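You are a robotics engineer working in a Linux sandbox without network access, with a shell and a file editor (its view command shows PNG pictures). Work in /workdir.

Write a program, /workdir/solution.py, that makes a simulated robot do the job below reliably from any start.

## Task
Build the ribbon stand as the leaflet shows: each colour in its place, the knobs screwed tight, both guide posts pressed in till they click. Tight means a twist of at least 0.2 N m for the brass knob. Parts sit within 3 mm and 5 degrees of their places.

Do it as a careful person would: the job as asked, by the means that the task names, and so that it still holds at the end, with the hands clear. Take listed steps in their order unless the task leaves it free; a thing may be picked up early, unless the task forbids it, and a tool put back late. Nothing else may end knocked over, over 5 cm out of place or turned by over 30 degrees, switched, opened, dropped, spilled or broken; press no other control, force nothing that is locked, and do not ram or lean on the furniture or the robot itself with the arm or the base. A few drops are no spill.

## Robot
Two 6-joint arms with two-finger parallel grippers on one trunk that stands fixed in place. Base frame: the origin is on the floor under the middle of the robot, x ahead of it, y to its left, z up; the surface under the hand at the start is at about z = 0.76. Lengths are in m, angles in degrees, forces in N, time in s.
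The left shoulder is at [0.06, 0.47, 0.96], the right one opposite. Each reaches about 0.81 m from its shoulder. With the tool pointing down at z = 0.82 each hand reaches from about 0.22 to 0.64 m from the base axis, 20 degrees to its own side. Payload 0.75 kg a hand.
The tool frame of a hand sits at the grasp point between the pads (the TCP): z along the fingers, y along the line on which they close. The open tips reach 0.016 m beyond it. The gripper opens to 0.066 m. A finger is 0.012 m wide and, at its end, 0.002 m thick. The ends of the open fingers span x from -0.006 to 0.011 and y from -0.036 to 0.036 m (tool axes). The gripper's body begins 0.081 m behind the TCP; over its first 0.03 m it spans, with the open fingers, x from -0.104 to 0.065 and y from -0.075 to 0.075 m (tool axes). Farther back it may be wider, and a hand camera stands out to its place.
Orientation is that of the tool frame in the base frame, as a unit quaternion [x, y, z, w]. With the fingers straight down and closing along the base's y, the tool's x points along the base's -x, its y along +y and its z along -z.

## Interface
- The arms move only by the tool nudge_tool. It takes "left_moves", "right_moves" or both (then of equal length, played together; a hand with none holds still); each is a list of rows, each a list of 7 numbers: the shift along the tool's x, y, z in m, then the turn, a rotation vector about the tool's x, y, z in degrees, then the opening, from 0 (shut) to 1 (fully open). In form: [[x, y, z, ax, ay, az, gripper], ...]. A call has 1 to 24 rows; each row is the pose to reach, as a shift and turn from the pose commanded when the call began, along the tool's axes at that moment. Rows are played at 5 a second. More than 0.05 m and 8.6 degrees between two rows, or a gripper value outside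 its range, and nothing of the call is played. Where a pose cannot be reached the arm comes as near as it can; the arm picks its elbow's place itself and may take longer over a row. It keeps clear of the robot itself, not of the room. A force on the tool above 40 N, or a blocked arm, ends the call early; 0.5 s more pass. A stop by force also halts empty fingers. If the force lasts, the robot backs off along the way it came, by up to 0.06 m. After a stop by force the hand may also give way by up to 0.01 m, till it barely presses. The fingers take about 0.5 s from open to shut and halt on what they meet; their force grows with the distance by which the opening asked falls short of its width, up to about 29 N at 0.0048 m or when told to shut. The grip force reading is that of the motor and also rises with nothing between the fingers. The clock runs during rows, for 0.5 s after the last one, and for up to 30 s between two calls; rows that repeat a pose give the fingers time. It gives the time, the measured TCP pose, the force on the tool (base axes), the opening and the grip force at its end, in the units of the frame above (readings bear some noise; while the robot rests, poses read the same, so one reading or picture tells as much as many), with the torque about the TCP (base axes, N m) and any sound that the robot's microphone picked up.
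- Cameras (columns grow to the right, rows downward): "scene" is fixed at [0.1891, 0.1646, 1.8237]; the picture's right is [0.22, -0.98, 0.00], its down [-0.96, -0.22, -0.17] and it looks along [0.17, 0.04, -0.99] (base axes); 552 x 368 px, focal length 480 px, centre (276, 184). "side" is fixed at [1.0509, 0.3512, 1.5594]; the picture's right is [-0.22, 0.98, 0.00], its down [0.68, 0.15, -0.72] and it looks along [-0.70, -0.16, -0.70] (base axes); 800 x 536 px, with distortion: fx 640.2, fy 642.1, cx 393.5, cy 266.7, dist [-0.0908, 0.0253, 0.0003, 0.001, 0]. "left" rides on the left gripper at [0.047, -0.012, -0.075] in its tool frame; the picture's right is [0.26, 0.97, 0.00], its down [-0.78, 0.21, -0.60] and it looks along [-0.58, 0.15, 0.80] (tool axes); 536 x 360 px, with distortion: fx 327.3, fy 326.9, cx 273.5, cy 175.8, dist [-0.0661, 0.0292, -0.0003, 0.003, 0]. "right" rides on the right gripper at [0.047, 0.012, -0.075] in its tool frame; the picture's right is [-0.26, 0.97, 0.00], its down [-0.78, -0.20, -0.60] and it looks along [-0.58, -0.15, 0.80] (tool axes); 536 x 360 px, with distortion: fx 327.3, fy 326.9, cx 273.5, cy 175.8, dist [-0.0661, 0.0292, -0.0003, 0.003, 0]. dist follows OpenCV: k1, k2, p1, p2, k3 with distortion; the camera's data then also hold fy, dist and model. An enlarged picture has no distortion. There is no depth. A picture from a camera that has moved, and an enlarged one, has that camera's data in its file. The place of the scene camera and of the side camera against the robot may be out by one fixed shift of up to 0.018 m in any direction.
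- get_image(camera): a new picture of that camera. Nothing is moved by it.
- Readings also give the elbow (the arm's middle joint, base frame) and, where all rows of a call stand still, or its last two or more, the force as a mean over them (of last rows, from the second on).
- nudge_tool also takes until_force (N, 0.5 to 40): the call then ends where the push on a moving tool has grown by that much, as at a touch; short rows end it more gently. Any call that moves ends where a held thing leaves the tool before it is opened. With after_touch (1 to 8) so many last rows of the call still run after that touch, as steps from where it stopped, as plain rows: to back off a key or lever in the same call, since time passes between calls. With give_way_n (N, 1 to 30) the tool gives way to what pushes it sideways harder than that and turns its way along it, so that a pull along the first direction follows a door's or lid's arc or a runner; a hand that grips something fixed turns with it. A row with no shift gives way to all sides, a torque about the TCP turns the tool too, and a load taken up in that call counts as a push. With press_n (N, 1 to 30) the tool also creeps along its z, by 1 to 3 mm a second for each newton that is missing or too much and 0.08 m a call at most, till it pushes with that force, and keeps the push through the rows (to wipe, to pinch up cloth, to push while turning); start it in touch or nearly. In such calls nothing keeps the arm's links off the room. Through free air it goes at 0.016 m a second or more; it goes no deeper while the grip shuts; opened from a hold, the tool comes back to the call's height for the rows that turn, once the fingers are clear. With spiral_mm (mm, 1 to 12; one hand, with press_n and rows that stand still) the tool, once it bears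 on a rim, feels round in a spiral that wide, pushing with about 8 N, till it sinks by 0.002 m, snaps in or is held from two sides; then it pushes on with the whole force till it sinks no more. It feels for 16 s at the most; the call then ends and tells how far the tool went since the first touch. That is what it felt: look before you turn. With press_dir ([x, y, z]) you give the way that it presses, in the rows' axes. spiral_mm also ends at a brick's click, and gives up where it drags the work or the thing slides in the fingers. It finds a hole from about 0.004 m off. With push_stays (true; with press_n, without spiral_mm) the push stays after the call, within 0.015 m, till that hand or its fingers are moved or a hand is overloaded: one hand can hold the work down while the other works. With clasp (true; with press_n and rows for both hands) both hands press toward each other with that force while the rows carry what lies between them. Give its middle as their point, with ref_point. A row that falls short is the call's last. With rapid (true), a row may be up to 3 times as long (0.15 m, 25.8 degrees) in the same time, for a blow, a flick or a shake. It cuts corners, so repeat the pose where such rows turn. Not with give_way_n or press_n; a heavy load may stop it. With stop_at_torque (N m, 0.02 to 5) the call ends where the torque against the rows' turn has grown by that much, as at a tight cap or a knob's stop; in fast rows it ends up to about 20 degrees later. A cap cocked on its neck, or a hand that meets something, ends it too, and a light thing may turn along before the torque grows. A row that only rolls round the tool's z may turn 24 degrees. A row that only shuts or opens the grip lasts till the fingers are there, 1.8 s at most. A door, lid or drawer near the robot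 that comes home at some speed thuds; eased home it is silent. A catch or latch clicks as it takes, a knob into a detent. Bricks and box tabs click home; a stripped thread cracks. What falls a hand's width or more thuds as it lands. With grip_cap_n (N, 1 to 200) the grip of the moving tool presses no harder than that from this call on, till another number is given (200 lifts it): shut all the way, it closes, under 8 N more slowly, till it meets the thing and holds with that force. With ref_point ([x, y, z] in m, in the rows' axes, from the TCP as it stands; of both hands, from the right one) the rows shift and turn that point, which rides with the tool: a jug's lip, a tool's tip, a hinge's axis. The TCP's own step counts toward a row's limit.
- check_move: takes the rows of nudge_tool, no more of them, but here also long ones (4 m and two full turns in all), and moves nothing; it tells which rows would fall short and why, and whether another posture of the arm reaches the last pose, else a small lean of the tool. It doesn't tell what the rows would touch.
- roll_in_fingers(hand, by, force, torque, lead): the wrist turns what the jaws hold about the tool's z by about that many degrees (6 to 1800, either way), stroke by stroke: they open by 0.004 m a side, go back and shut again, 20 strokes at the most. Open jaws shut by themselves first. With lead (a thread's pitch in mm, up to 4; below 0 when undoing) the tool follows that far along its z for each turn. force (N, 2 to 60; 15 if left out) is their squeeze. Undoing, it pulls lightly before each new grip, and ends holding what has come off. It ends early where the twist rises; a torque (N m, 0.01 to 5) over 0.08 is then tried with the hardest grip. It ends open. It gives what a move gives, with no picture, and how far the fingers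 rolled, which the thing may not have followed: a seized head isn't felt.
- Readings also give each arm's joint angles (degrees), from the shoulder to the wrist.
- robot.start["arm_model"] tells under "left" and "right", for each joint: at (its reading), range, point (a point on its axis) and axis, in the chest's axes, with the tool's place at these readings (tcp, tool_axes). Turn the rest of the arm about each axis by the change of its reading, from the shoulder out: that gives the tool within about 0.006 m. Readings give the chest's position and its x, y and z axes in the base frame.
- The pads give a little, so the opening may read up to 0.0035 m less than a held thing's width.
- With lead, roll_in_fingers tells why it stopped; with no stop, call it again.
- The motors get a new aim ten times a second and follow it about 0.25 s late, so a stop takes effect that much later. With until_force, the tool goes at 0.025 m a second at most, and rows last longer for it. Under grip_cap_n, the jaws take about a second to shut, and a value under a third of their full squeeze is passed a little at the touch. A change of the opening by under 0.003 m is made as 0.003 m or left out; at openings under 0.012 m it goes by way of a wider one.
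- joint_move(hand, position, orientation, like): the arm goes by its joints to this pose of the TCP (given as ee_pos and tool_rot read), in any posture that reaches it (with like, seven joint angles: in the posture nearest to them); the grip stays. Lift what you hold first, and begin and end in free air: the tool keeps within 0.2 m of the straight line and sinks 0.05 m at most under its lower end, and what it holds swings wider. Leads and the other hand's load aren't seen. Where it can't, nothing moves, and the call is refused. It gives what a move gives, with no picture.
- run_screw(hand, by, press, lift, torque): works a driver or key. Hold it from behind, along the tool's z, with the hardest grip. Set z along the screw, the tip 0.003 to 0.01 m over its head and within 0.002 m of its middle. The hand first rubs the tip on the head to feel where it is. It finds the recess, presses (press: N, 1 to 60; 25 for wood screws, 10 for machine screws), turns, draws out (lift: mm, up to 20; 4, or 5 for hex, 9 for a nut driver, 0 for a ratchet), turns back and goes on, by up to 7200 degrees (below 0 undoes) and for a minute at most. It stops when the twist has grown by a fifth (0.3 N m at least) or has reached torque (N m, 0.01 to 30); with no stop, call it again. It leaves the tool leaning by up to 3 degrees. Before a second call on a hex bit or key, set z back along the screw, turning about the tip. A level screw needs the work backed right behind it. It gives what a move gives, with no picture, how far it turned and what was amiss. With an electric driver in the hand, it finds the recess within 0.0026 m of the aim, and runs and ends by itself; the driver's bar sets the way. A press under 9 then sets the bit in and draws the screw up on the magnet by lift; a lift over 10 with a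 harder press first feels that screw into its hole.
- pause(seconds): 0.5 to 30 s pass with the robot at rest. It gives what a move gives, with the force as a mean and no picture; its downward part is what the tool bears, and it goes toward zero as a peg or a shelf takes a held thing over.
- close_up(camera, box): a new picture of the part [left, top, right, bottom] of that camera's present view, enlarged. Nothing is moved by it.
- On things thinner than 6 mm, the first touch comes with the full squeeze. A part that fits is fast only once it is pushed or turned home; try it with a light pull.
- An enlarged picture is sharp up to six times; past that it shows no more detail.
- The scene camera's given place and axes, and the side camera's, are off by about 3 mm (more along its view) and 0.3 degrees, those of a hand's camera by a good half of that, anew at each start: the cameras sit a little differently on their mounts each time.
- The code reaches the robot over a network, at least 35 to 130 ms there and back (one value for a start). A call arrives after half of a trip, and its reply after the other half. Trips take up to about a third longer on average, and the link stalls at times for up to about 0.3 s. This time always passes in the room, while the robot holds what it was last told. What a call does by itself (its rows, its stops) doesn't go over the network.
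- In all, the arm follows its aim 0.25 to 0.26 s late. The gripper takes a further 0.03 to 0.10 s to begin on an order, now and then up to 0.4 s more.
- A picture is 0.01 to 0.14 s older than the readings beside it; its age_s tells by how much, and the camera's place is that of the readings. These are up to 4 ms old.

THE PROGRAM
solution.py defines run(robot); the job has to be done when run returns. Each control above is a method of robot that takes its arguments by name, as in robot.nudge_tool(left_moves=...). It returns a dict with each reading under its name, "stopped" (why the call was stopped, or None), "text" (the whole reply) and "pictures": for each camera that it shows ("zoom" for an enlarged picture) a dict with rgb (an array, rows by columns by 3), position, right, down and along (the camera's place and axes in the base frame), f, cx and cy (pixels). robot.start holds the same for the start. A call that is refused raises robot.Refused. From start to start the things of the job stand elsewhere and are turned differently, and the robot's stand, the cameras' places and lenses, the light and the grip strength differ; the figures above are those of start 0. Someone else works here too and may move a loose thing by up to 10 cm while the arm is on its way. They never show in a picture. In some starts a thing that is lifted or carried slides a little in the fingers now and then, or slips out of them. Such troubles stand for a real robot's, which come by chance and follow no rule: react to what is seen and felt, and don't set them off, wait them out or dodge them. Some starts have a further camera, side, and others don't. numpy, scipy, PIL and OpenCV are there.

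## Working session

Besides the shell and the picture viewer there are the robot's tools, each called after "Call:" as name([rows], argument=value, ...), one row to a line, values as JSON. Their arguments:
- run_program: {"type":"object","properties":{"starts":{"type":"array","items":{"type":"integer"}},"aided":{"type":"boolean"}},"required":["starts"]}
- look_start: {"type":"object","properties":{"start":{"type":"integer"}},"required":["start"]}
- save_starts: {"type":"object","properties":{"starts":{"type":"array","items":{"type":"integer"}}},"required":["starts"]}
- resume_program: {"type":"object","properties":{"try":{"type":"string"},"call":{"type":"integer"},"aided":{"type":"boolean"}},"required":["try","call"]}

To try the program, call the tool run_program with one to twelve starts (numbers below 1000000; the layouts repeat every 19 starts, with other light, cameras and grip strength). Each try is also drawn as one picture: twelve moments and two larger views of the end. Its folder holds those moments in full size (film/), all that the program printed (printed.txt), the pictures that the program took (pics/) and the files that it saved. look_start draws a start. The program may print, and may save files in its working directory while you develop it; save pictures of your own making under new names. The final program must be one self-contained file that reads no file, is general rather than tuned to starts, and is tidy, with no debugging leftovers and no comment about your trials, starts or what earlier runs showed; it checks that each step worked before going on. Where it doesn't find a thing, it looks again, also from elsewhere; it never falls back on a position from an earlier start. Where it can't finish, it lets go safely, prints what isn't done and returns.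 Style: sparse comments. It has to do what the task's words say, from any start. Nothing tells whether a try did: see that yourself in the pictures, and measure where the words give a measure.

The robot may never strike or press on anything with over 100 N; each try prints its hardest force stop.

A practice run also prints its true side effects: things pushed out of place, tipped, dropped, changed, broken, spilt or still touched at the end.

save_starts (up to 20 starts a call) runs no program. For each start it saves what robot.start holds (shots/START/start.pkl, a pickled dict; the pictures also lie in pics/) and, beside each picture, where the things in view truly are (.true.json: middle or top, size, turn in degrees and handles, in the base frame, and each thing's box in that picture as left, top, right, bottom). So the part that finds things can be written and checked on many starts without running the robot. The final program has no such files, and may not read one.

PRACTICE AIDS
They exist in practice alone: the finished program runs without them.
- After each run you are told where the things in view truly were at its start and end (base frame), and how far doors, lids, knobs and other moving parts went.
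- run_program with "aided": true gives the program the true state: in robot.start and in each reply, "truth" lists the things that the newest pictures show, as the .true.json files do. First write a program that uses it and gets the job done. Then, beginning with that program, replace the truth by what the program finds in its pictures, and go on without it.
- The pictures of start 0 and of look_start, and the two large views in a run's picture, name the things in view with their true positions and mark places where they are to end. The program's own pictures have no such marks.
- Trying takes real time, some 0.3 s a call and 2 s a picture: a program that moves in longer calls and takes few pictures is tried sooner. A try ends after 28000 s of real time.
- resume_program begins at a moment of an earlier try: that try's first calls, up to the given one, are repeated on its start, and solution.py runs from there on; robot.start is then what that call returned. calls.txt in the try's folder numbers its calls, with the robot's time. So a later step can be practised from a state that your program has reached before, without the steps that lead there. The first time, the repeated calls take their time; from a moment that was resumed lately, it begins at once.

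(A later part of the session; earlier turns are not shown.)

```bash
cd /workdir; ls; wc -l src/*.py; cat work/mk.sh; cat src/a_core.py
```

```text
pics
runs
shots
solution.py
src
start0
work
   536 src/a_core.py
   131 src/b_calib.py
   215 src/c_model.py
   201 src/d_find.py
   154 src/e_plan.py
   795 src/f_job.py
  2032 total
cd /workdir; cat src/*.py work/devlog.py $1 > solution.py; python -m pyflakes solution.py 2>/dev/null | grep -v "imported but unused" | head
"""Builds the ribbon stand: spacer rings, wide reels, narrow reels, top bar, knobs, guide posts."""
import copy
import functools
import itertools

import cv2
import numpy as np
from scipy.spatial import ConvexHull, cKDTree
from scipy.spatial.distance import cdist

TABLE = 0.76
WORK_AREA = (0.2, 0.74, -0.38, 0.94)
UP = np.array([0.0, 0.0, 1.0])
SHOULDER_JOINT = 1
FINGER = ((17, (-2, 11), 4), (-35, (-26, 22), 22), (-50, (-28, 30), 30))


class Trouble(Exception):
    """A step that did not work."""


# ---------------------------------------------------------------- geometry

def unit(v):
    v = np.asarray(v, float)
    return v / np.maximum(np.linalg.norm(v, axis=-1, keepdims=True), 1e-12)


def rot(vector):
    return cv2.Rodrigues(np.asarray(vector, float))[0]


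def rotvec(R):
    axis = np.array([R[2, 1] - R[1, 2], R[0, 2] - R[2, 0], R[1, 0] - R[0, 1]]) / 2
    sin, cos = np.linalg.norm(axis), (np.trace(R) - 1) / 2
    if cos < -0.99:
        return cv2.Rodrigues(np.ascontiguousarray(R))[0].ravel()
    return axis * (np.arctan2(sin, cos) / max(sin, 1e-12))


def turn(axis, degrees):
    return rot(unit(axis) * np.radians(degrees))


def angle(a, b):
    return float(np.degrees(np.arccos(np.clip(unit(a) @ unit(b), -1, 1))))


def swing(a, b):
    """The shortest rotation that takes direction a to b."""
    axis = np.cross(a, b)
    if np.linalg.norm(axis) < 1e-9:
        axis = np.cross(a, [0.3, 0.5, 0.8])
    return turn(axis, angle(a, b))


def heading(degrees):
    return np.array([np.cos(np.radians(degrees)), np.sin(np.radians(degrees)), 0.0])


def bearing(v):
    return float(np.degrees(np.arctan2(v[1], v[0])))


def wrap(degrees, period=360):
    return (degrees + period / 2) % period - period / 2


def pose(R=None, p=(0, 0, 0)):
    T = np.eye(4)
    T[:3, :3] = np.eye(3) if R is None else R
    T[:3, 3] = p
    return T


def inverse(T):
    return pose(T[:3, :3].T, -T[:3, :3].T @ T[:3, 3])


def apply(T, points):
    return np.asarray(points, float) @ T[:3, :3].T + T[:3, 3]


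def shifted(T, shift):
    return pose(T[:3, :3], T[:3, 3] + shift)


def raised(T, height):
    return shifted(T, UP * height)


def blend(A, B, s):
    R = rot(s * rotvec(B[:3, :3] @ A[:3, :3].T)) @ A[:3, :3]
    return pose(R, A[:3, 3] + s * (B[:3, 3] - A[:3, 3]))


def gap(A, B):
    return np.linalg.norm(A[:3, 3] - B[:3, 3]), np.degrees(np.linalg.norm(rotvec(B[:3, :3] @ A[:3, :3].T)))


def squared(R):
    u, _, vt = np.linalg.svd(np.asarray(R, float))
    return u @ vt


def hand_rotation(yaw, lean=0.0, towards=None):
    """Fingers down, the camera looking along yaw, then the fingertips swung towards a bearing."""
    towards = yaw if towards is None else towards
    return turn(heading(towards - 90), lean) @ turn(UP, yaw) @ np.diag([-1.0, 1.0, -1.0])


# ---------------------------------------------------------------- pictures

class Picture:
    """A picture with its camera; T is the camera's pose, with axes right, down and along."""

    def __init__(self, data):
        self.rgb = np.ascontiguousarray(data["rgb"])
        self.given = pose(squared(np.array([data["right"], data["down"], data["along"]]).T), data["position"])
        self.T = self.given
        self.f = float(data["f"])
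        self.centre = np.array([data["cx"], data["cy"]], float) - 0.5
        self.arm = self.joints = self.opening = None
        self.other_hands = []

    def gain_against(self, other):
        """The factors that give this picture the exposure and colour cast of another one."""
        pixels = np.stack(np.meshgrid(*(np.linspace(3, n - 4, 60) for n in self.size)), -1)
        there = other.project(self.on_level(pixels, TABLE))
        both = other.shows(there) & (self.sample(pixels, self.hidden) == 0) & (other.sample(there, other.hidden) == 0)
        return np.median(((other.sample(there) + 1.0) / (self.sample(pixels) + 1.0))[both], 0) if both.any() else 1

    def smooth(self):
        return cv2.GaussianBlur(self.rgb.astype(np.float32), (0, 0), 0.7)

    def fingers(self, margin):
        """The corners of each finger in view."""
        hands = [(self.arm.forward(self.joints + self.arm.offset), self.opening)] if self.arm else []
        return [apply(tool, np.array([(x, side * (500 * opening + y), z) for z, xs, outer in FINGER
                                      for x in xs for y in (-margin, outer)]) / 1000)
                for tool, opening in hands + self.other_hands for side in (-1, 1)]

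    def hidden(self):
        """The pixels that show the fingers, or nothing."""
        mask = cv2.dilate(np.uint8(~self.rgb.any(-1)), np.ones((5, 5)))
        for corners in self.fingers(1.5):
            cv2.fillConvexPoly(mask, cv2.convexHull(self.project(corners).astype(np.int32)), 1)
        return mask * np.uint8(255)

    def finger_faces(self):
        return [ConvexHull(corners).equations for corners in self.fingers(0)]

    def screened(self, points):
        """Whether a finger lies between the eye and each point."""
        result = np.zeros(len(points), bool)
        for faces in self.finger_faces:
            start, end = (ends @ faces[:, :3].T + faces[:, 3] for ends in (points, self.eye))
            share = start / (start - end + 1e-12)
            result |= np.where(start > end, share, 0).max(1) < np.where(start > end, 1, share).min(1)
        return result

    @property
    def eye(self):
        return self.T[:3, 3]

    @property
    def size(self):
        return np.array(self.rgb.shape[1::-1])

    def project(self, points):
        local = (np.asarray(points, float) - self.eye) @ self.T[:3, :3]
        return self.f * local[..., :2] / np.maximum(local[..., 2:], 1e-4) + self.centre

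    def local_rays(self, pixels):
        xy = (np.asarray(pixels, float) - self.centre) / self.f
        return np.concatenate([xy, np.ones_like(xy[..., :1])], -1)

    def on_level(self, pixels, z):
        rays = self.local_rays(pixels) @ self.T[:3, :3].T
        return self.eye + rays * (z - self.eye[2]) / np.minimum(rays[..., 2:], -0.05)

    def shows(self, pixels, margin=0):
        return ((pixels >= margin) & (pixels <= self.size - 1 - margin)).all(-1)

    def sample(self, pixels, image=None):
        pixels = np.asarray(pixels, np.float32)
        return cv2.remap(self.rgb if image is None else image, pixels[..., 0], pixels[..., 1], cv2.INTER_LINEAR)


class Plan:
    """A picture redrawn as seen from straight above, true to scale at one height."""

    def __init__(self, picture, z, area, step):
        self.z, self.step = z, step
        self.origin = np.array([area[0], area[2]])
        x, y = np.meshgrid(np.arange(area[0], area[1], step), np.arange(area[2], area[3], step))
        self.points = np.stack([x, y, np.full_like(x, z)], -1)
        self.pixels = picture.project(self.points)
        self.rgb = picture.sample(self.pixels)
        self.valid = picture.shows(self.pixels) & self.rgb.any(-1)

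    def place(self, pixels):
        xy = self.origin + self.step * np.asarray(pixels, float)
        return np.concatenate([xy, np.full_like(xy[..., :1], self.z)], -1)


# ---------------------------------------------------------------- arms

class Arm:
    """One arm. Poses and joint angles are the true ones, that is the readings plus the calibration."""
    JOINTS = [0, 1, 3, 4, 5, 6]
    FULL = 0.066
    STIFFNESS = np.array([3, 4.6, 4, 0.6, 0.65, 0.17])  # N m a degree

    def __init__(self, robot, name):
        self.robot, self.name = robot, name
        model = robot.start["arm_model"][name]
        chest = np.array(robot.start["chest position"])
        self.points = np.array(model["point"])[self.JOINTS] + chest
        self.axes = unit(np.array(model["axis"])[self.JOINTS])
        self.at = np.array(model["at"])[self.JOINTS]
        self.limits = np.array(model["range"])[self.JOINTS]
        self.tool = pose(squared(np.array(model["tool_axes"]).T), np.array(model["tcp"]) + chest)
        self.shoulder = self.points[1]
        self.side = 1 if name == "left" else -1
        self.hand = np.sign(self.axes[5] @ self.tool[:3, 2])
        self.camera = pose(turn(UP, 90 - 15 * self.side) @ turn([1, 0, 0], -36.6), [0.0472, -0.0125 * self.side, -0.0754])
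        self.offset, self.shift, self.mount = np.zeros(6), np.zeros(3), np.eye(4)
        # How far each joint rests from its command after a move down and after a move up its scale.
        self.lag = np.array([[0.22, 2.2, 0.75, 0.3, 0.25, 0.3], [-0.22, 0.3, 0.05, -0.3, -0.25, -0.3]])
        self.command, self.way = None, np.zeros(6)
        self.opening = self.FULL
        self.sounds = ""
        self.read(robot.start)

    def chain(self, q):
        T, origins, axes = np.eye(4), [], []
        for point, axis, change in zip(self.points, self.axes, np.radians(q - self.at)):
            origins.append(T[:3, :3] @ point + T[:3, 3])
            axes.append(T[:3, :3] @ axis)
            R = rot(axis * change)
            T = T @ pose(R, point - R @ point)
        T = T @ self.tool
        return T, np.vstack([np.cross(axes, T[:3, 3] - origins).T, np.array(axes).T])

    def forward(self, q):
        return shifted(self.chain(q)[0], self.shift)

    def converge(self, T, q):
        for _ in range(40):
            now, jacobian = self.chain(q)
            error = np.r_[T[:3, 3] - now[:3, 3], rotvec(T[:3, :3] @ now[:3, :3].T)]
            if np.abs(error).max() < 1e-6:
                return q
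            step = np.linalg.solve(jacobian.T @ jacobian + 1e-7 * np.eye(6), jacobian.T @ error)
            q = q + np.degrees(step) * min(1, 0.4 / np.abs(step).max())
        return None

    def stretch(self, T):
        """The wrist's distance from the shoulder, as a share of the most that it can be."""
        wrist = apply(T @ inverse(self.tool), self.points[4])
        length = np.linalg.norm(np.diff(self.points[[1, 2, 4]], axis=0), axis=1).sum()
        return np.linalg.norm(wrist - self.shoulder) / length

    def solve(self, T, seed=None):
        """Joint angles for a pose, or None where it is out of reach."""
        if self.stretch(T) > 0.997:
            return None
        fresh = seed is None
        if fresh:
            way = bearing(T[:3, 3] - 0.2 * T[:3, 2] - self.shoulder)
            sense = np.sign(self.axes[0, 2])
            upright = swing(T[:3, 2], -UP) @ T[:3, :3]
            seed = np.array([sense * way, 10, 90, 0, 80 - 45 * T[:3, 2] @ heading(way),
                             sense * wrap(way - bearing(-upright[:, 0]))])
        q = self.converge(shifted(T, -self.shift), seed)
        if q is None:
            return None
        if fresh:
            q[5] = wrap(q[5])
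        read = q - self.offset
        inside = (read > self.limits[:, 0] + 4).all() and (read < self.limits[:, 1] - 4).all()
        return q if inside and q[2] > 18 else None

    def read(self, reply):
        x, y, z, w = unit(reply[self.name + "_tool_rot"])
        R = rot(unit([x, y, z]) * 2 * np.arctan2(np.linalg.norm([x, y, z]), w))
        rough = np.array(reply[self.name + "_joint angles"])[self.JOINTS]
        self.given = pose(R, reply[self.name + "_ee_pos"])
        jacobian = self.chain(rough)[1]
        now = self.chain(rough)[0]
        error = np.r_[self.given[:3, 3] - now[:3, 3], rotvec(R @ now[:3, :3].T)]
        weight = np.r_[[1e4] * 3, [1e3] * 3]
        rows = np.vstack([jacobian * weight[:, None], 500 * np.eye(6)])
        self.reading = rough + np.degrees(np.linalg.lstsq(rows, np.r_[error * weight, np.zeros(6)], rcond=None)[0])
        self.width = reply[self.name + "_width"]
        self.force = np.array(reply[self.name + "_contact_force"])
        self.sounds += str(reply.get("heard") or "")
        self.reply = reply
        return reply

    @property
    def q(self):
        return self.reading + self.offset

    @property
    def T(self):
        return self.forward(self.q)

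    def wait(self, seconds=0.5):
        return self.read(self.robot.pause(seconds=seconds))

    def synchronise(self):
        """Sets the command anew where the arm stands, after a call that has changed it by itself."""
        command = self.reading - self.lag.mean(0)
        T = self.chain(command)[0]
        vector = rotvec(T[:3, :3])
        half = np.linalg.norm(vector) / 2
        self.read(self.robot.joint_move(
            hand=self.name, position=T[:3, 3].tolist(), like=np.insert(command, 2, 0).tolist(),
            orientation=np.r_[unit(vector) * np.sin(half), np.cos(half)].tolist()))
        self.command, self.way = command, np.zeros(6)

    def play(self, commands):
        """Sends joint commands as rows, split where a step would be too long."""
        dense, last = [], self.command
        for command in commands:
            for count in itertools.count(int(np.abs(command - last).max() / 10) + 1):
                steps = np.linspace(last, command, count + 1)
                poses = [self.chain(q)[0] for q in steps]
                if (np.array([gap(A, B) for A, B in zip(poses, poses[1:])]) < [0.045, 8]).all():
                    break
            dense += list(steps[1:])
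            last = command
        for first in range(0, len(dense), 24):
            part = dense[first:first + 24]
            back = inverse(self.chain(self.command)[0])
            rows = [[*D[:3, 3], *np.degrees(rotvec(D[:3, :3])), self.opening / self.FULL]
                    for D in (back @ self.chain(command)[0] for command in part)]
            reply = self.read(self.robot.nudge_tool(**{self.name + "_moves": np.round(rows, 7).tolist()}))
            self.command = part[-1].copy()
            played(self)  #dev
            if reply["stopped"]:
                self.command = None
                raise Trouble("the %s arm was stopped: %s" % (self.name, reply["stopped"]))

    def follow(self, path, learn=True):
        """Goes through true joint angles, taking up each joint's friction ahead of its way."""
        if self.command is None:
            self.synchronise()
        here, commands = self.q, []
        ahead = self.command - self.reading
        travel = np.zeros(6)
        for q in path:
            step = q - here
            moving = np.abs(step) > 0.025
            travel = np.where(moving, np.where(step * travel > 0, travel, 0) + step, travel)
            ahead = np.where(moving, -np.where(step > 0, self.lag[1], self.lag[0]), ahead)
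            commands.append(q - self.offset + ahead)
            here = np.where(moving, q, here)
        self.way = np.where(travel != 0, np.sign(travel), self.way)
        self.play(commands + commands[-1:])
        if learn:
            for j in np.nonzero(np.abs(travel) > 0.6)[0]:
                side = int(travel[j] > 0)
                change = np.clip(self.reading[j] - self.command[j] - self.lag[side, j], -1, 1)
                self.lag[side, j] += 0.7 * change
                self.lag[1 - side, j] += 0.3 * change * (j == SHOULDER_JOINT)
                learned(self, j, side, travel[j])  #dev

    def trim(self, step):
        """Turns joints by small angles; one that turns back first crosses its slack."""
        moving = np.abs(step) > 0.03
        back = moving & (step * self.way <= 0)
        slack = -np.where(step > 0, self.lag[1], self.lag[0]) - (self.command - self.reading)
        command = self.relaxed(~moving & (np.arange(6) < 3)) + step * moving + 0.75 * slack * back
        self.way = np.where(moving, np.sign(step), self.way)
        self.play([command] * 2)

    def relaxed(self, joints=True):
        """The command with these joints in the middle of their slack, so that they do not creep on."""
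        loaded = joints & (self.way != 0)
        self.way[loaded] = 0
        return np.where(loaded, self.reading - self.lag.mean(0), self.command)

    def relax(self):
        if self.command is None:
            self.synchronise()
        if self.way.any():
            self.play([self.relaxed()])

    def slopes(self, point):
        """How far a point of the tool moves for a degree of each joint."""
        now, jacobian = self.chain(self.q)
        return np.radians(jacobian[:3] + np.cross(jacobian[3:].T, now[:3, :3] @ point).T)

    def arc(self, point):
        """The way that a point of the tool goes for each unit that the shoulder alone raises it."""
        slope = self.slopes(point)[:, SHOULDER_JOINT]
        return slope / slope[2]

    def settle(self, T, point, tolerance=0.00045, twist=2.0):
        """Trims the wrist, which steps finest, till the shoulder can lower a point to where a pose has it."""
        for attempt in range(12):
            now = self.T
            miss = apply(T, point) - apply(now, point)
            error = (miss - self.arc(point) * miss[2])[:2]
            askew = np.degrees(rotvec(T[:3, :3] @ now[:3, :3].T) @ now[:3, 2])
            ease = 1 + attempt / 9
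            if np.linalg.norm(error) < tolerance * ease and abs(askew) < twist * ease:
                break
            if np.linalg.norm(error) > 0.005:
                self.go(shifted(T, -self.arc(point) * miss[2]), learn=False)
                continue
            rows = np.vstack([self.slopes(point)[:2], 0.002 * now[:3, 2] @ self.chain(self.q)[1][3:], 5e-5 * np.eye(6)])
            wanted = np.r_[error * (np.abs(error) > tolerance / 3), 0.002 * askew, np.zeros(6)]
            step = np.linalg.lstsq(rows[:, 3:], wanted, rcond=None)[0]
            step[2] *= abs(step[2]) > 0.7 * twist
            self.trim(np.r_[0, 0, 0, step])
        log("    settled", attempt, 1000 * error, "above %.1f askew %.2f" % (-1000 * miss[2], askew))  #dev

    def sink(self, point, height):
        """Lowers a point by the shoulder alone, to a height or till it bears; returns how far it stays above."""
        j = SHOULDER_JOINT
        command = self.relaxed(np.arange(6) != j)
        command[j], self.way[j] = self.reading[j] - self.lag[1, j], 1
        for attempt in range(8):
            above = apply(self.T, point)[2] - height
            beyond = command[j] - self.reading[j] + self.lag[1, j]
            if above < 0.001 or (beyond > 0.5 and self.force[2] > 8) or beyond > 2:
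                break
            command[j] += np.clip(above / -self.slopes(point)[2, j], 0.25, 0.5 if attempt else 2.5)
            self.play([command.copy()] * 2)
        log("    sunk", attempt, "above %.1f beyond %.2f" % (1000 * above, beyond), self.force)  #dev
        return apply(self.T, point)[2] - height

    def land(self, T, point, beyond=0.0, **precision):
        """Lines a point up a little above where a pose has it, then lowers it there, or some way beyond."""
        self.go(shifted(T, 0.005 * self.arc(point)), 0.007)
        self.settle(T, point, **precision)
        return self.sink(point, apply(T, point)[2] - beyond) - beyond

    def push(self, point, force):
        """Presses a point of the tool straight down, ever harder, up to a force or till something snaps in."""
        j, self.sounds = SHOULDER_JOINT, ""
        command = self.command.copy()
        command[j] = max(command[j], self.reading[j] - self.lag[1, j])
        for _ in range(int(force / 2.5)):
            command = command - 3 * np.degrees(self.slopes(point)[2]) / self.STIFFNESS
            self.play([command] * 2)
            log("    push", self.force, 1000 * apply(self.T, point), self.sounds)  #dev
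            if self.clicked or self.force[2] > force:
                break
        self.way[:] = 1

    @property
    def clicked(self):
        return "snap" in self.sounds or "click" in self.sounds

    def carry(self, point, place, learn=True):
        """Takes a point of the tool to a place without turning the tool."""
        self.go(shifted(self.T, place - apply(self.T, point)), 0.01, learn)
        return apply(self.T, point) - place

    def line(self, T, step=0.02, start=None, seed=None):
        """Joint angles along the straight way to a pose, or None."""
        start, q = (self.T, self.q) if start is None else (start, seed)
        distance, degrees = gap(start, T)
        count = int(max(distance / step, degrees / 6)) + 1
        path = []
        for k in range(count):
            q = self.solve(blend(start, T, (k + 1) / count), q)
            if q is None:
                return None
            path.append(q)
        return path

    def go(self, T, step=0.02, learn=True):
        path = self.line(T, step)
        if path is None:
            raise Trouble("a pose is out of reach")
        self.follow(path, learn)

    def shift_along(self, way):
        """Goes straight along a way, or as much of it as the arm reaches."""
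        for share in (1, 0.8, 0.6, 0.4, 0.2):
            path = self.line(shifted(self.T, share * way), 0.01)
            if path:
                return self.follow(path)

    def rise(self, height):
        self.shift_along(UP * height)

    def back_off(self, distance):
        self.shift_along(-distance * self.T[:3, 2])

    def grip(self, opening):
        self.relax()
        self.opening = float(np.clip(opening, 0, self.FULL))
        self.play([self.command] * 3)

    @property
    def rolled(self):
        return self.reading[5] * self.hand

    @property
    def twist(self):
        """The torque that resists a forward roll."""
        return -float(np.array(self.reply[self.name + "_ft_torque"]) @ self.T[:3, 2])

    def roll(self, degrees, step=23.5, **options):
        """Turns the last joint alone, about the tool's z; tells whether the torque stopped it."""
        turns = np.linspace(0, degrees, int(abs(degrees) / step) + 2)[1:]
        rows = [[0, 0, 0, 0, 0, float(a), self.opening / self.FULL] for a in turns]
        stopped = self.read(self.robot.nudge_tool(**{self.name + "_moves": rows}, **options))["stopped"]
        self.command[5] += degrees * self.hand
        self.way[5] = np.sign(degrees) * self.hand
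        if stopped:
            self.command, self.way = self.reading.copy(), np.ones(6)
            if "torque" not in stopped:
                raise Trouble("the %s arm was stopped: %s" % (self.name, stopped))
        return bool(stopped)

    def camera_pose(self, picture):
        return self.forward(picture.joints + self.offset) @ self.camera @ self.mount

    def look(self):
        self.wait()
        width, height = self.robot.start["pictures"][self.name]["rgb"].shape[1::-1]
        picture = Picture(self.robot.close_up(camera=self.name, box=[0, 0, width, height])["pictures"]["zoom"])
        picture.arm, picture.joints, picture.opening = self, self.reading, self.width
        picture.T = self.camera_pose(picture)
        return picture
```

```bash
cd /workdir; sed -n 1,520p src/f_job.py
```

```text
# ---------------------------------------------------------------- the job

# Poses (x, y, z, yaw, lean, way of the lean) from which each hand's camera sees the table for the calibration.
VIEWS = {
    "right": [(0.30, -0.25, 0.96, 40, 0, 0), (0.44, -0.22, 0.94, 120, 0, 0), (0.38, -0.10, 0.93, 80, 0, 0),
              (0.47, -0.06, 0.94, 170, 18, 45), (0.32, -0.02, 0.95, 0, 0, 0), (0.42, 0.04, 0.94, -80, 18, 55),
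              (0.45, -0.08, 0.95, -110, 0, 0), (0.36, -0.16, 0.97, 60, 20, 0), (0.30, -0.05, 0.94, -30, 15, 120)],
    "left": [(0.36, 0.70, 0.95, -90, 0, 0), (0.44, 0.62, 0.94, -130, 15, 20), (0.30, 0.55, 0.97, 10, 0, 0),
             (0.40, 0.42, 0.94, 95, 0, 0), (0.46, 0.40, 0.95, -80, 20, -90), (0.34, 0.30, 0.99, 20, 0, 0),
             (0.47, 0.30, 0.94, 130, 0, 0), (0.40, 0.20, 0.94, -100, 0, 0), (0.30, 0.16, 0.95, -20, 10, -50),
             (0.42, 0.06, 0.94, 70, 0, 0), (0.44, -0.02, 0.95, -140, 22, -50), (0.33, 0.02, 0.93, -50, 0, 0),
             (0.36, 0.50, 0.95, 60, 20, 120)]}
STUD_TOP, SPINDLE_TOP, BASE_TOP = 0.0973, 0.0806, 0.022
TIPS, PADS = np.array([0.003, 0, 0.016]), np.array([0, 0, 0.009])


def seats(names, spots, height):
    return [Thing(name, KINDS[name][0], pose(None, np.array([x, y, height]) / 1000)) for name, (x, y) in zip(names, spots)]


# The leaflet's steps, as places in the base's frame.
STEPS = (seats(["spacer ring"] * 3, SPINDLES, 22)
         + seats(["red reel", "yellow reel", "green reel"], SPINDLES, 33)
         + seats(["white reel", "purple reel", "blue reel"], SPINDLES, 62)
         + seats(["top bar"], SPINDLES[1:], 80.6)
         + seats(["knob"] * 3, SPINDLES, 90.6)
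         + seats(["guide post"] * 2, HOLES, 11))


class Job:
    def __init__(self, robot):
        self.robot = robot
        self.left, self.right = self.arms = Arm(robot, "left"), Arm(robot, "right")
        self.overhead = Overhead(robot)
        self.world = World(TABLE)
        self.reference = self.finder = self.base_seen_from = None
        self.held, self.holds, self.parked = dict.fromkeys(self.arms), {}, set()
        self.as_found, self.last_seen, self.failed = [], [], []

    # ------------------------------------------------------------ moving

    def lifted(self, arm, q):
        """The posture with the shoulder raised till the hand and its load pass over the stand."""
        points = hand_points(0.04)[::7]
        if self.held[arm]:
            points = np.vstack([points, apply(self.held[arm].T, self.held[arm].shape.points)])
        for _ in range(60):
            if apply(arm.forward(q), points)[:, 2].min() > self.world.table + 0.135:
                break
            q = q + [0, -0.75, 0, 0, 0.75, 0]
        return q

    def travel(self, arm, T, alone=True):
        goal = arm.solve(T)
        if goal is None:
            raise Trouble("a pose is out of reach")
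        if alone:
            self.park(self.left if arm is self.right else self.right)
        self.parked.discard(arm)
        over = [self.lifted(arm, q) for q in np.linspace(arm.q, goal, int(np.abs(goal - arm.q).max() / 8) + 2)]
        path = [*np.linspace(arm.q, over[0], 4)[1:], *over, *np.linspace(over[-1], goal, 4)[1:]]
        arm.follow([q for q, before in zip(path, [arm.q] + path) if np.abs(q - before).max() > 0.01] or [goal])

    def park(self, arm):
        if arm not in self.parked:
            self.travel(arm, pose(hand_rotation(arm.side * 90), [0.05, arm.side * 0.78, 1.12]), alone=False)
            self.parked.add(arm)

    # ------------------------------------------------------------ seeing

    def tour(self, spin=0, every=1):
        """Pictures of the table from both hands."""
        for arm in (self.right, self.left):
            for *place, yaw, lean, towards in VIEWS[arm.name][::every]:
                T = pose(hand_rotation(yaw + spin, lean, towards), place)
                if arm.solve(T) is not None:
                    self.travel(arm, T)
                    yield arm.look()

    def prepare(self):
        self.park(self.right)
        self.park(self.left)
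        pictures = [self.overhead.survey()]
        for spin in (0, 40, -40):
            pictures += self.tour(spin)
            try:
                self.world.table = calibrate(self.arms, self.overhead, pictures)
            except Trouble as trouble:
                print("Taking more pictures, as", trouble)
            else:
                self.reference = pictures[0]
                return self.survey(self.reference)
        raise Trouble("the cameras could not be calibrated")

    def missing(self, name):
        return (sum(seat.name == name for seat in STEPS if seat not in self.world.placed)
                - sum(thing.name == name for thing in self.world.loose))

    def survey(self, picture=None):
        """Finds the fixtures and the base with the overhead camera, and forgets the parts that may have moved."""
        self.park(self.right)
        self.park(self.left)
        world, finder = self.world, Finder(picture or self.overhead.survey(), self.reference, self.world.table)
        keep("survey", finder.picture)  #dev
        world.fixed[1:] = [finder.leaflet()]
        self.finder = finder = finder.without(world.fixed[1:])
        still = [thing for thing in world.loose if thing in self.as_found and finder.unchanged(thing)]
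        self.last_seen += [thing for thing in world.loose if thing not in still]
        world.loose, world.boards, self.base_seen_from = still, [], None
        for name in ("long board", "short board"):
            world.boards += [thing for _, thing in finder.find(name, world.boards, 1)[:1]]
        if not (world.base and self.refit(world.base, finder.picture, [3, 3, 1, 0.1, 0.1, 1.5], 0.5)):
            found = finder.find("base", world.boards, 1)
            if not found:
                raise Trouble("the base is not found")
            log("  found base", "%.2f" % found[0][0], 1000 * found[0][1].middle)  #dev
            before, world.base = world.base, found[0][1]
            if world.placed and world.base.T[:3, 0] @ before.T[:3, 0] < 0:
                world.base.T = world.base.T @ pose(turn(UP, 180))

    def candidates(self, finder, name, fallen, changes_only=False):
        """What may be loose parts of a kind in a picture; one that may have fallen is also sought on the stand."""
        world = self.world
        known = [part for part in world.built if not fallen or KINDS[part.name][1] == KINDS[name][1]] + world.loose
        found = finder.without(known, changes_only).find(
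            name, world.boards + world.built + world.loose, self.missing(name), fallen)
        log("  found", name, [("%.2f" % merit, np.round(1000 * thing.middle).tolist(), "%.2f" % thing.axis[2]) for merit, thing in found[:5]])  #dev
        return [(merit, thing) for merit, thing in found if merit > 0.12][:self.missing(name) + 2]

    def views(self, thing):
        """Up to two pictures of a thing's place from near by, from different sides."""
        point, options, pictures = thing.middle, [], []
        heights = np.array([0.09, 0.13, 0.17]) + 0.06 * (thing.shape is BAR)
        for arm, yaw, height, lean in itertools.product(self.arms, range(0, 360, 30), heights, (0, 25, 40)):
            R = hand_rotation(yaw, lean, bearing(point - arm.shoulder))
            T = pose(R, point - R @ [-0.65 * height, 0, height])
            q = arm.solve(T) if arm.stretch(T) < 0.98 else None
            eye = (T @ arm.camera)[:3, 3]
            if q is not None and angle(eye - point, UP) < 55 and self.world.room(T, Arm.FULL) > 0.012:
                if clearance(np.linspace(point, eye, 60)[6:], self.world.things()).min() > 0.003:
                    options.append((20 * height + lean / 12 + abs(q[5]) / 180 + (arm is self.right), arm, T, eye))
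        for _, arm, T, eye in sorted(options, key=cheapest):
            if len(pictures) < 2 and all(angle(eye - point, picture.eye - point) > 35 for picture in pictures):
                arm.opening = Arm.FULL
                self.travel(arm, T)
                pictures.append(arm.look())
        return pictures

    def examine(self, guess, fallen):
        """The parts that pictures from near by agree on at about a place, the likeliest first."""
        pictures, guesses, found = self.views(guess), [guess], []
        if not pictures:
            return []
        area = np.repeat(guess.middle[:2], 2) + np.array([-1, 1, -1, 1]) * (guess.shape.radius + 0.035)
        finder = Finder(pictures[0], self.reference, self.world.table, area)
        guesses += [thing for _, thing in self.candidates(finder, guess.name, fallen)] if fallen is not None else []
        others, spin = self.world.things(), 12 if guess.shape is KNOB else 3
        for thing in guesses:
            supports = []
            for picture, spread in zip(pictures * 3, ([4, 4, 3, 5, 5, spin], [2, 2, 2, 3, 3, 3], [0.7] * 6)):
                thing.T, support = fit(thing, [picture], others, spread)
                supports.append(np.nan_to_num(support))
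            if thing.shape is POST:
                thing.T = right_way_round(thing, pictures, others)
            found.append((np.mean(supports[1:]) * min(1, 0.7 + 2 * finder.cover(thing)), thing))
            note("examined %s %.2f %s %s" % (thing.name, found[-1][0], np.round(supports, 2), np.round(1000 * thing.middle)), pictures[0], thing, thing.T, finder.cover(thing), others)  #dev
        return [thing for merit, thing in sorted(found, key=cheapest, reverse=True)
                if merit > 0.43 and not finder.miscoloured(thing)
                and apply(thing.T, thing.shape.points)[:, 2].min() > self.world.table - 0.007]

    def locate(self, name, found, fallen):
        """Adds missing parts to the loose ones, taking a close look at all but the plainest candidates."""
        world = self.world
        for merit, thing in found:
            if self.missing(name) and world.is_loose(thing):
                options = [thing] if merit > 0.5 and not fallen else self.examine(thing, fallen)
                world.loose += [option for option in options if world.is_loose(option)][:1]

    def take_stock(self, needed):
        """Looks for the missing parts in the latest survey, and for the needed one all over the table."""
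        finder, self.finder = self.finder, None
        names = sorted(dict.fromkeys(seat.name for seat in STEPS), key=lambda name: name == needed)
        if finder and not self.as_found:
            for name in dict.fromkeys(seat.name for seat in STEPS):
                self.locate(name, self.candidates(finder, name, False), False)
            self.as_found = list(self.world.loose)
        elif finder:
            for name in names:
                self.locate(name, [(0, thing) for thing in self.last_seen[::-1] if thing.name == name], True)
                for changes_only in (True, False):
                    if self.missing(name):
                        self.locate(name, self.candidates(finder, name, True, changes_only), True)
        self.last_seen = []
        if finder and not self.world.parts(needed):
            for picture in self.tour(60 * len(self.failed)):
                area = np.repeat(picture.eye[:2], 2) + np.array([-1, 1, -1, 1]) * 0.25
                found = self.candidates(Finder(picture, self.reference, self.world.table, area), needed, True)
                self.locate(needed, [(merit, thing) for merit, thing in found[:1] if merit > 0.28], True)
                if self.world.parts(needed):
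                    break
        if not self.world.parts(needed):
            raise Trouble("no %s is found" % needed)

    def in_hand(self, arm):
        return [self.held[arm].at(arm.T @ self.held[arm].T)] if self.held[arm] else []

    def refit(self, thing, picture, spread, least):
        """Moves a thing to where a picture shows it; False if it isn't there, None if its place is hidden."""
        others = self.world.things(thing) + self.in_hand(self.left) + self.in_hand(self.right)
        T, support = fit(thing, [picture], others, spread)
        note("fit " + thing.name, picture, thing, T, support, others)  #dev
        if support >= least:
            thing.T = T
        return None if np.isnan(support) else bool(support >= least)

    def see_base(self, picture, rough=False):
        spreads = [[1.2, 1.2, 0.8, 0.3, 0.3, 0.5], [4, 4, 3, 0.7, 0.7, 1.5]]
        if all(self.refit(self.world.base, picture, spread, 0.4) is False for spread in spreads[rough:]):
            raise Trouble("the base is not where it was")

    def holding(self, arm):
        return bool(self.held[arm]) and -0.009 < arm.width - WIDTHS[self.held[arm].shape] < 0.004

    def see_held(self, arm, picture, spread=(1.5, 0.3, 1.5, 0.7, 1.5, 1)):
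        """Measures how a thing sits in the fingers, where it may have slid."""
        held, = self.in_hand(arm)
        if not self.holding(arm):
            raise Trouble("the %s is not in the fingers" % held.name)
        spin = [0, 0, 0, 0, 0, 10 * (held.shape is KNOB)]
        T, support = fit(held, [picture], [], np.add(spread, spin), arm.T[:3, :3])
        slid, better = fit(held, [picture], [], np.add([4, 1, 4, 2, 12, 2], spin), arm.T[:3, :3])
        if better > np.nan_to_num(support) + 0.06:
            log("    slid", support, better)  #dev
            T, support = slid, better
        note("held " + held.name, picture, held, T, support, [], arm)  #dev
        if not support > 0.4:
            raise Trouble("the %s is not seen in the fingers" % held.name)
        self.held[arm].T = inverse(arm.T) @ T

    def seated(self, seat, found):
        """The first of these parts that is at a seat, in the base's frame, or None."""
        for part in found:
            part = part.at(inverse(self.world.base.T) @ part.T)
            miss = part.middle - seat.middle
            log("  seat", 1000 * miss, round(angle(part.axis, UP), 1))  #dev
            if np.linalg.norm(miss[:2]) < 0.003 and miss[2] > -0.005 and part.axis[2] > 0.95:
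                return part

    def examine_seat(self, seat):
        return self.seated(seat, self.examine(seat.at(self.world.base.T @ seat.T), None))

    def see_seat(self, seat):
        """The part that the hand has just left at a seat, or None."""
        world, picture = self.world, self.left.look()
        world.placed.append(seat)
        try:
            self.see_base(picture, seat.shape is KNOB)
        finally:
            world.placed.pop()
        self.base_seen_from = self.left.T
        part = seat.at(world.base.T @ seat.T)
        seen = self.refit(part, picture, [0.8, 0.8, 2.5, 2, 2, {KNOB: 15, BAR: 0.5}.get(seat.shape, 1)], 0.45)
        return self.seated(seat, [part] if seen else [])

    # ------------------------------------------------------------ picking up and setting down

    def view_pose(self, arm, tool):
        for back, aside, share in itertools.product((0.07, 0.05, 0.03), (0.02, 0), (0.85, 0.65, 0.4, 0.2, 0)):
            T = raised(backed(tool, back * (1 - share)), back * share) @ pose(None, [aside, 0, 0])
            if arm.stretch(T) < 0.99 and arm.solve(T) is not None:
                break
        return T

    def sight(self, arm, thing, tool):
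        """Measures a thing and its neighbours from near by; False if it lies otherwise than planned for."""
        world, planned = self.world, thing.at(thing.T)
        arm.opening = Arm.FULL
        self.travel(arm, self.view_pose(arm, tool))
        picture = arm.look()
        if not self.refit(thing, picture, [4, 4, 2.5, 5, 5, 12 if thing.shape is KNOB else 3], 0.42):
            world.loose.remove(thing)
            raise Trouble("the %s is not where it was seen" % thing.name)
        if thing.shape is POST and abs(thing.axis[2]) < 0.7:
            thing.T = right_way_round(thing, [picture], world.things(thing))
        for other in world.loose:
            if other is not thing and np.linalg.norm(other.middle - thing.middle) < 0.07 + other.shape.radius:
                self.refit(other, picture, [3, 3, 2, 3, 3, 3], 0.6)
        return np.linalg.norm(thing.middle - planned.middle) < 0.015 and angle(thing.axis, planned.axis) < 15

    def pick(self, arm, thing, hold, tool):
        def aim():
            T = levelled(thing)
            spins = np.arange(0, 360, 180 if thing.shape is BAR else 1)
            return min((hold.tool(T, spin) for spin in spins), key=lambda option: gap(option, tool)[1])

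        self.failed.append((thing.middle, tool))
        if not self.sight(arm, thing, tool):
            self.failed.pop()
            return False
        near = arm.line(backed(aim(), 0.028))
        if not near or arm.solve(aim(), near[-1]) is None or self.world.room(aim(), opening_for(thing.shape), thing) < -0.003:
            log("  no way in")  #dev
            return False
        arm.follow(near)
        if not self.refit(thing, arm.look(), [1.5, 1.5, 1.5, 2, 2, 5 if thing.shape is KNOB else 2], 0.4):
            raise Trouble("the %s is not where it was seen" % thing.name)
        tool, tips = aim(), np.array([0, 0, 0.012])
        arm.opening = opening_for(thing.shape)
        arm.go(backed(tool, 0.02))
        arm.settle(backed(tool, (apply(tool, tips) - apply(arm.T, tips))[2] / tool[2, 2]), tips, 0.0015)
        if arm.land(tool, tips, tolerance=0.0009) > 0.005:
            raise Trouble("the fingers do not get down round the %s" % thing.name)
        arm.grip(0)
        log("  gripped", arm.width, arm.reply[arm.name + "_grip_force"], 1000 * apply(inverse(tool), arm.T[:3, 3]))  #dev
        self.world.loose.remove(thing)
        self.held[arm], self.holds[arm] = thing.at(inverse(arm.T) @ thing.T), hold
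        self.held[arm].T[1, 3] -= self.held[arm].middle[1]
        arm.go(raised(arm.T, 0.02), 0.007)
        self.see_held(arm, arm.look(), (2, 1, 2, 1, 1.5, 2))
        self.failed.pop()
        return True

    def tool_over(self, arm, T, like):
        """The tool's pose that puts the held thing at T, turned about its axis much as in another pose."""
        back = inverse(self.held[arm].T)
        spins = np.arange(0, 360, 180 if self.held[arm].shape is BAR else 1)
        return min((T @ pose(turn(UP, spin)) @ back for spin in spins), key=lambda option: gap(option, like)[1])

    def release(self, arm, rise):
        thing, = self.in_hand(arm)
        arm.grip(opening_for(thing.shape))
        self.held[arm] = None
        arm.rise(rise)
        return thing

    def set_down(self, arm, T, tool):
        self.travel(arm, raised(self.tool_over(arm, T, tool), 0.02))
        self.see_held(arm, arm.look())
        arm.land(self.tool_over(arm, T, tool), self.held[arm].middle, 0.001, tolerance=0.003, twist=5)
        thing = self.release(arm, 0.02)
        thing.T = facing(thing, T[:3, 2])
        self.world.loose.append(thing)
        self.refit(thing, arm.look(), [2, 2, 2, 3, 3, 5], 0.5)

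    def put_away(self, arm):
        """Sets the held thing down at a free spot."""
        thing, world = self.held[arm], self.world
        turns = [turn(UP, yaw) @ turn([0, 1, 0], tilt) for tilt in (0, 90, 45) for yaw in range(0, 360, 45)]
        spots = sorted(world.free_spots(thing), key=lambda spot: -spot[1])[:12]
        for R, (spot, _) in itertools.product(turns, spots):
            there = thing.at(resting(thing.shape, R, spot))
            for cost, _, tool in world.options(arm, there, self.holds[arm])[:1]:
                if cost < 6:
                    self.travel(arm, raised(self.tool_over(arm, there.T, tool), 0.01))
                    arm.sink(thing.middle, there.middle[2])
                    return world.loose.append(self.release(arm, 0.03))
        raise Trouble("no place to set the %s down" % thing.name)

    def topple(self, bar):
        """Tips over the bar that stands on its edge, with the open fingers astride it."""
        world, ways, opening = self.world, [], opening_for(BAR)
        flat = bar.at(resting(BAR, turn(UP, bearing(bar.T[:3, 0])), bar.middle + UP * 0.005))
        for arm, hold, push in itertools.product(self.arms, holds(BAR), np.outer([-0.03, 0.03], flat.T[:3, 1])):
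            fallen = apply(shifted(flat.T, 0.6 * push - UP * 0.012), BAR.lines[0])
            for cost, _, tool in world.options(arm, flat, hold, but=[bar]):
                room = min(clearance(fallen, world.obstacles(bar)).min(), world.room(shifted(tool, push), opening, bar))
                ways.append((hold.cost + cost - 300 * room, arm, tool, push))
        if not ways:
            raise Trouble("the top bar stands on its edge, out of reach")
        _, arm, tool, push = min(ways, key=cheapest)
        log("  topple", arm.name, 1000 * push)  #dev
        arm.opening = opening
        self.travel(arm, raised(tool, 0.02))
        arm.land(tool, TIPS, tolerance=0.002)
        arm.shift_along(push)
        arm.rise(0.03)
        bar.T = shifted(flat.T, 0.7 * push - UP * 0.017)

    # ------------------------------------------------------------ planning

    def takes(self, arm, thing, wanted):
        """The ways for an arm to take a thing, as cost, hold and tool's pose; those that failed count as worse."""
        found = []
        for hold in wanted:
            options = [(hold.cost + cost + 3 * sum(
                np.linalg.norm(place - thing.middle) < 0.02 and gap(tool, tried)[1] < 20 for place, tried in self.failed),
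                hold, tool) for cost, _, tool in self.world.options(arm, thing, hold)]
            found += sorted(options, key=cheapest)[:1]
        return sorted(found, key=cheapest)

    def seat_options(self, seat, hold):
        world = self.world
        part = seat.at(world.base.T @ seat.T)
        rise = STUD_TOP + 0.007 - seat.T[2, 3] if seat.shape is not POST else 0.025
        options = world.options(self.left, part, hold, [rise])
        along = world.base.T[:3, 0]
        return sorted(((cost + 2 * (tool[:3, 1] @ along) ** 2
                        + (0.3 * gap(tool, self.base_seen_from)[1] / 90 if self.base_seen_from is not None else 0), tool)
                       for cost, _, tool in options), key=cheapest)

    def seat_pose(self, seat):
        """A pose of the tool at a seat, for when no hold is chosen yet."""
        for hold in sorted(holds(seat.shape), key=lambda hold: hold.cost):
            for _, tool in self.seat_options(seat, hold)[:1]:
                return tool
        raise Trouble("the place of the %s is out of reach" % seat.name)

    def direct(self, thing, seat):
        """The best way for the left hand to take a thing straight to its seat: cost, hold, both poses; or None."""
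        best = (20,)
        for hold in sorted(holds(thing.shape), key=lambda hold: hold.cost):
            if hold.cost < best[0] and (hold.pitch == 0 or thing.shape not in (KNOB, POST)):
                for cost, _, take in self.takes(self.left, thing, [hold]):
                    if cost < best[0]:
                        for extra, put in self.seat_options(seat, hold)[:1]:
                            best = min(best, (cost + extra, cost, hold, take, put), key=cheapest)
        return best[1:]

    def relay(self, thing, taker, goals):
        """Moves a thing to where a hand takes it well. A goal is a tilt for it and the holds wanted then."""
        world, best = self.world, (np.inf,)
        giver = self.left if taker is self.right else self.right
        takes = sorted(((cost, arm, hold, tool) for arm in self.arms
                        for cost, hold, tool in self.takes(arm, thing, holds(thing.shape))), key=cheapest)
        spots = sorted(world.free_spots(thing), key=lambda spot: max(
            np.linalg.norm((spot[0] - taker.shoulder)[:2]), 0.53) + 0.5 * max(
            np.linalg.norm((spot[0] - giver.shoulder)[:2]), 0.55) - spot[1])
        for R, wanted in goals:
            turns = [turn(UP, yaw) @ R for yaw in range(0, 360, 45 if R is LYING or thing.shape is BAR else 360)]
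            for cost, arm, hold, tool in takes[:8]:
                for (rank, (spot, _)), turned in itertools.product(enumerate(spots[:8]), turns):
                    if cost + 0.1 * rank < best[0] - 0.3:
                        there = thing.at(resting(thing.shape, turned, spot))
                        for extra, _, put in world.options(arm, there, hold, but=[thing])[:1]:
                            again = min([next_hold.cost + option[0] for next_hold in wanted for option
                                         in world.options(taker, there, next_hold, but=[thing])], default=np.inf)
                            if cost + 0.1 * rank + extra + again < best[0]:
                                best = (cost + 0.1 * rank + extra + again, arm, hold, tool, there.T, put)
            if len(best) > 1:
                _, arm, hold, tool, T, put = best
                log("  relay", arm.name, hold.pitch, round(best[0], 1), T[:3, 3] * 1000, T[:3, 2])  #dev
                if self.pick(arm, thing, hold, tool):
                    self.set_down(arm, T, put)
                return True
        return False

    def meeting(self, hold):
        """Where the hands meet with a post that the right one has in this hold: the post's pose and both tools'."""
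        best, cap = (np.inf,), holds(POST)[0]
        points = hand_points(0.03)
        body = points[points[:, 2] < -0.04]
        for y, tilt, towards, spin in itertools.product((0, -0.06), (38, 52), (75, 100, 125), range(0, 360, 15)):
            T = pose(turn(heading(towards + 90), tilt), [0.34, y, 0.9])
            right = hold.tool(T, spin)
            q = self.right.solve(right) if angle(right[:3, 2], -UP) < 72 else None
            if q is None or q[4] < 15 or self.right.solve(backed(right, 0.05), q) is None:
                continue
            tree = cKDTree(apply(right, points))
            for left in (cap.tool(T, spin) for spin in range(0, 360, 30)):
                p = self.left.solve(left)
                if p is not None:
                    room = tree.query(apply(left, np.vstack([body, body + [0.025, 0, -0.04]])))[0].min()
                    cost = (0.03 / room) ** 4 + sum((joints[5] / 165) ** 8 + (joints[3] / 60) ** 2 + (45 / joints[2]) ** 4
                                                    for joints in (p, q))
                    best = min(best, (cost, T, right, left), key=cheapest)
        if len(best) == 1:
            raise Trouble("the hands cannot meet")
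        return best[1:]

    def hand_over(self):
        """Passes the post that the right hand has by its shaft to the left one, cap first."""
        left, right = self.arms
        T, offer, take = self.meeting(self.holds[right])
        self.travel(right, self.tool_over(right, T, offer))
        self.see_held(right, right.look())
        post, = self.in_hand(right)
        left.opening = 0.04
        self.travel(left, take @ pose(None, [0.025, 0, -0.04]), alone=False)
        cap, tips = holds(POST)[0], np.array([0, 0, 0.012])
        for distance, spread in ((0.021, [3, 3, 3, 1.5, 1.5, 1.5]), (0.012, [1.5, 1.5, 1.5, 1, 1, 1])):
            picture = left.look()
            right.read(left.reply)
            picture.other_hands = [(right.T, right.width)]
            T, support = fit(post, [picture], [], spread)
            note("offered post", picture, post, T, support, [])  #dev
            if not support > 0.4 or not self.holding(right):
                raise Trouble("the guide post is not seen in the right hand")
            post.T = T
            take = min((cap.tool(T, spin) for spin in range(360)), key=lambda option: gap(option, take)[1])
            left.opening = 0.032
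            left.go(backed(take, distance), 0.01)
        left.land(take, tips, tolerance=0.0008)
        left.grip(0)
        log("  gripped", left.width, 1000 * apply(inverse(take), left.T[:3, 3]))  #dev
        if left.width < 0.0125:
            raise Trouble("the left hand missed the guide post's cap")
        self.held[left], self.holds[left] = post.at(inverse(left.T) @ post.T), cap
        right.grip(0.034)
        self.held[right] = None
        right.back_off(0.07)
        self.park(right)
        self.see_held(left, left.look(), (2, 1, 2, 2, 4, 1))

    def inspect_base(self, seat, put):
        """Measures the base with the empty hand, from much the posture that a part goes on in."""
        seen = self.base_seen_from
        tool = self.view_pose(self.left, raised(put, max(SPINDLE_TOP - 0.03 - seat.T[2, 3], -0.02)
                                                if seat.shape is not POST else -0.04))
        if seen is None or gap(seen, tool)[1] > 12 or gap(seen, tool)[0] > 0.13:
            self.left.opening = Arm.FULL
            self.travel(self.left, tool)
            self.see_base(self.left.look(), rough=True)
            self.base_seen_from = self.left.T

    def fetch(self, seat):
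        """Gets the part for a seat into the left hand; returns the tool's pose for seating it."""
        world, left, right = self.world, self.left, self.right
        self.take_stock(seat.name)
```

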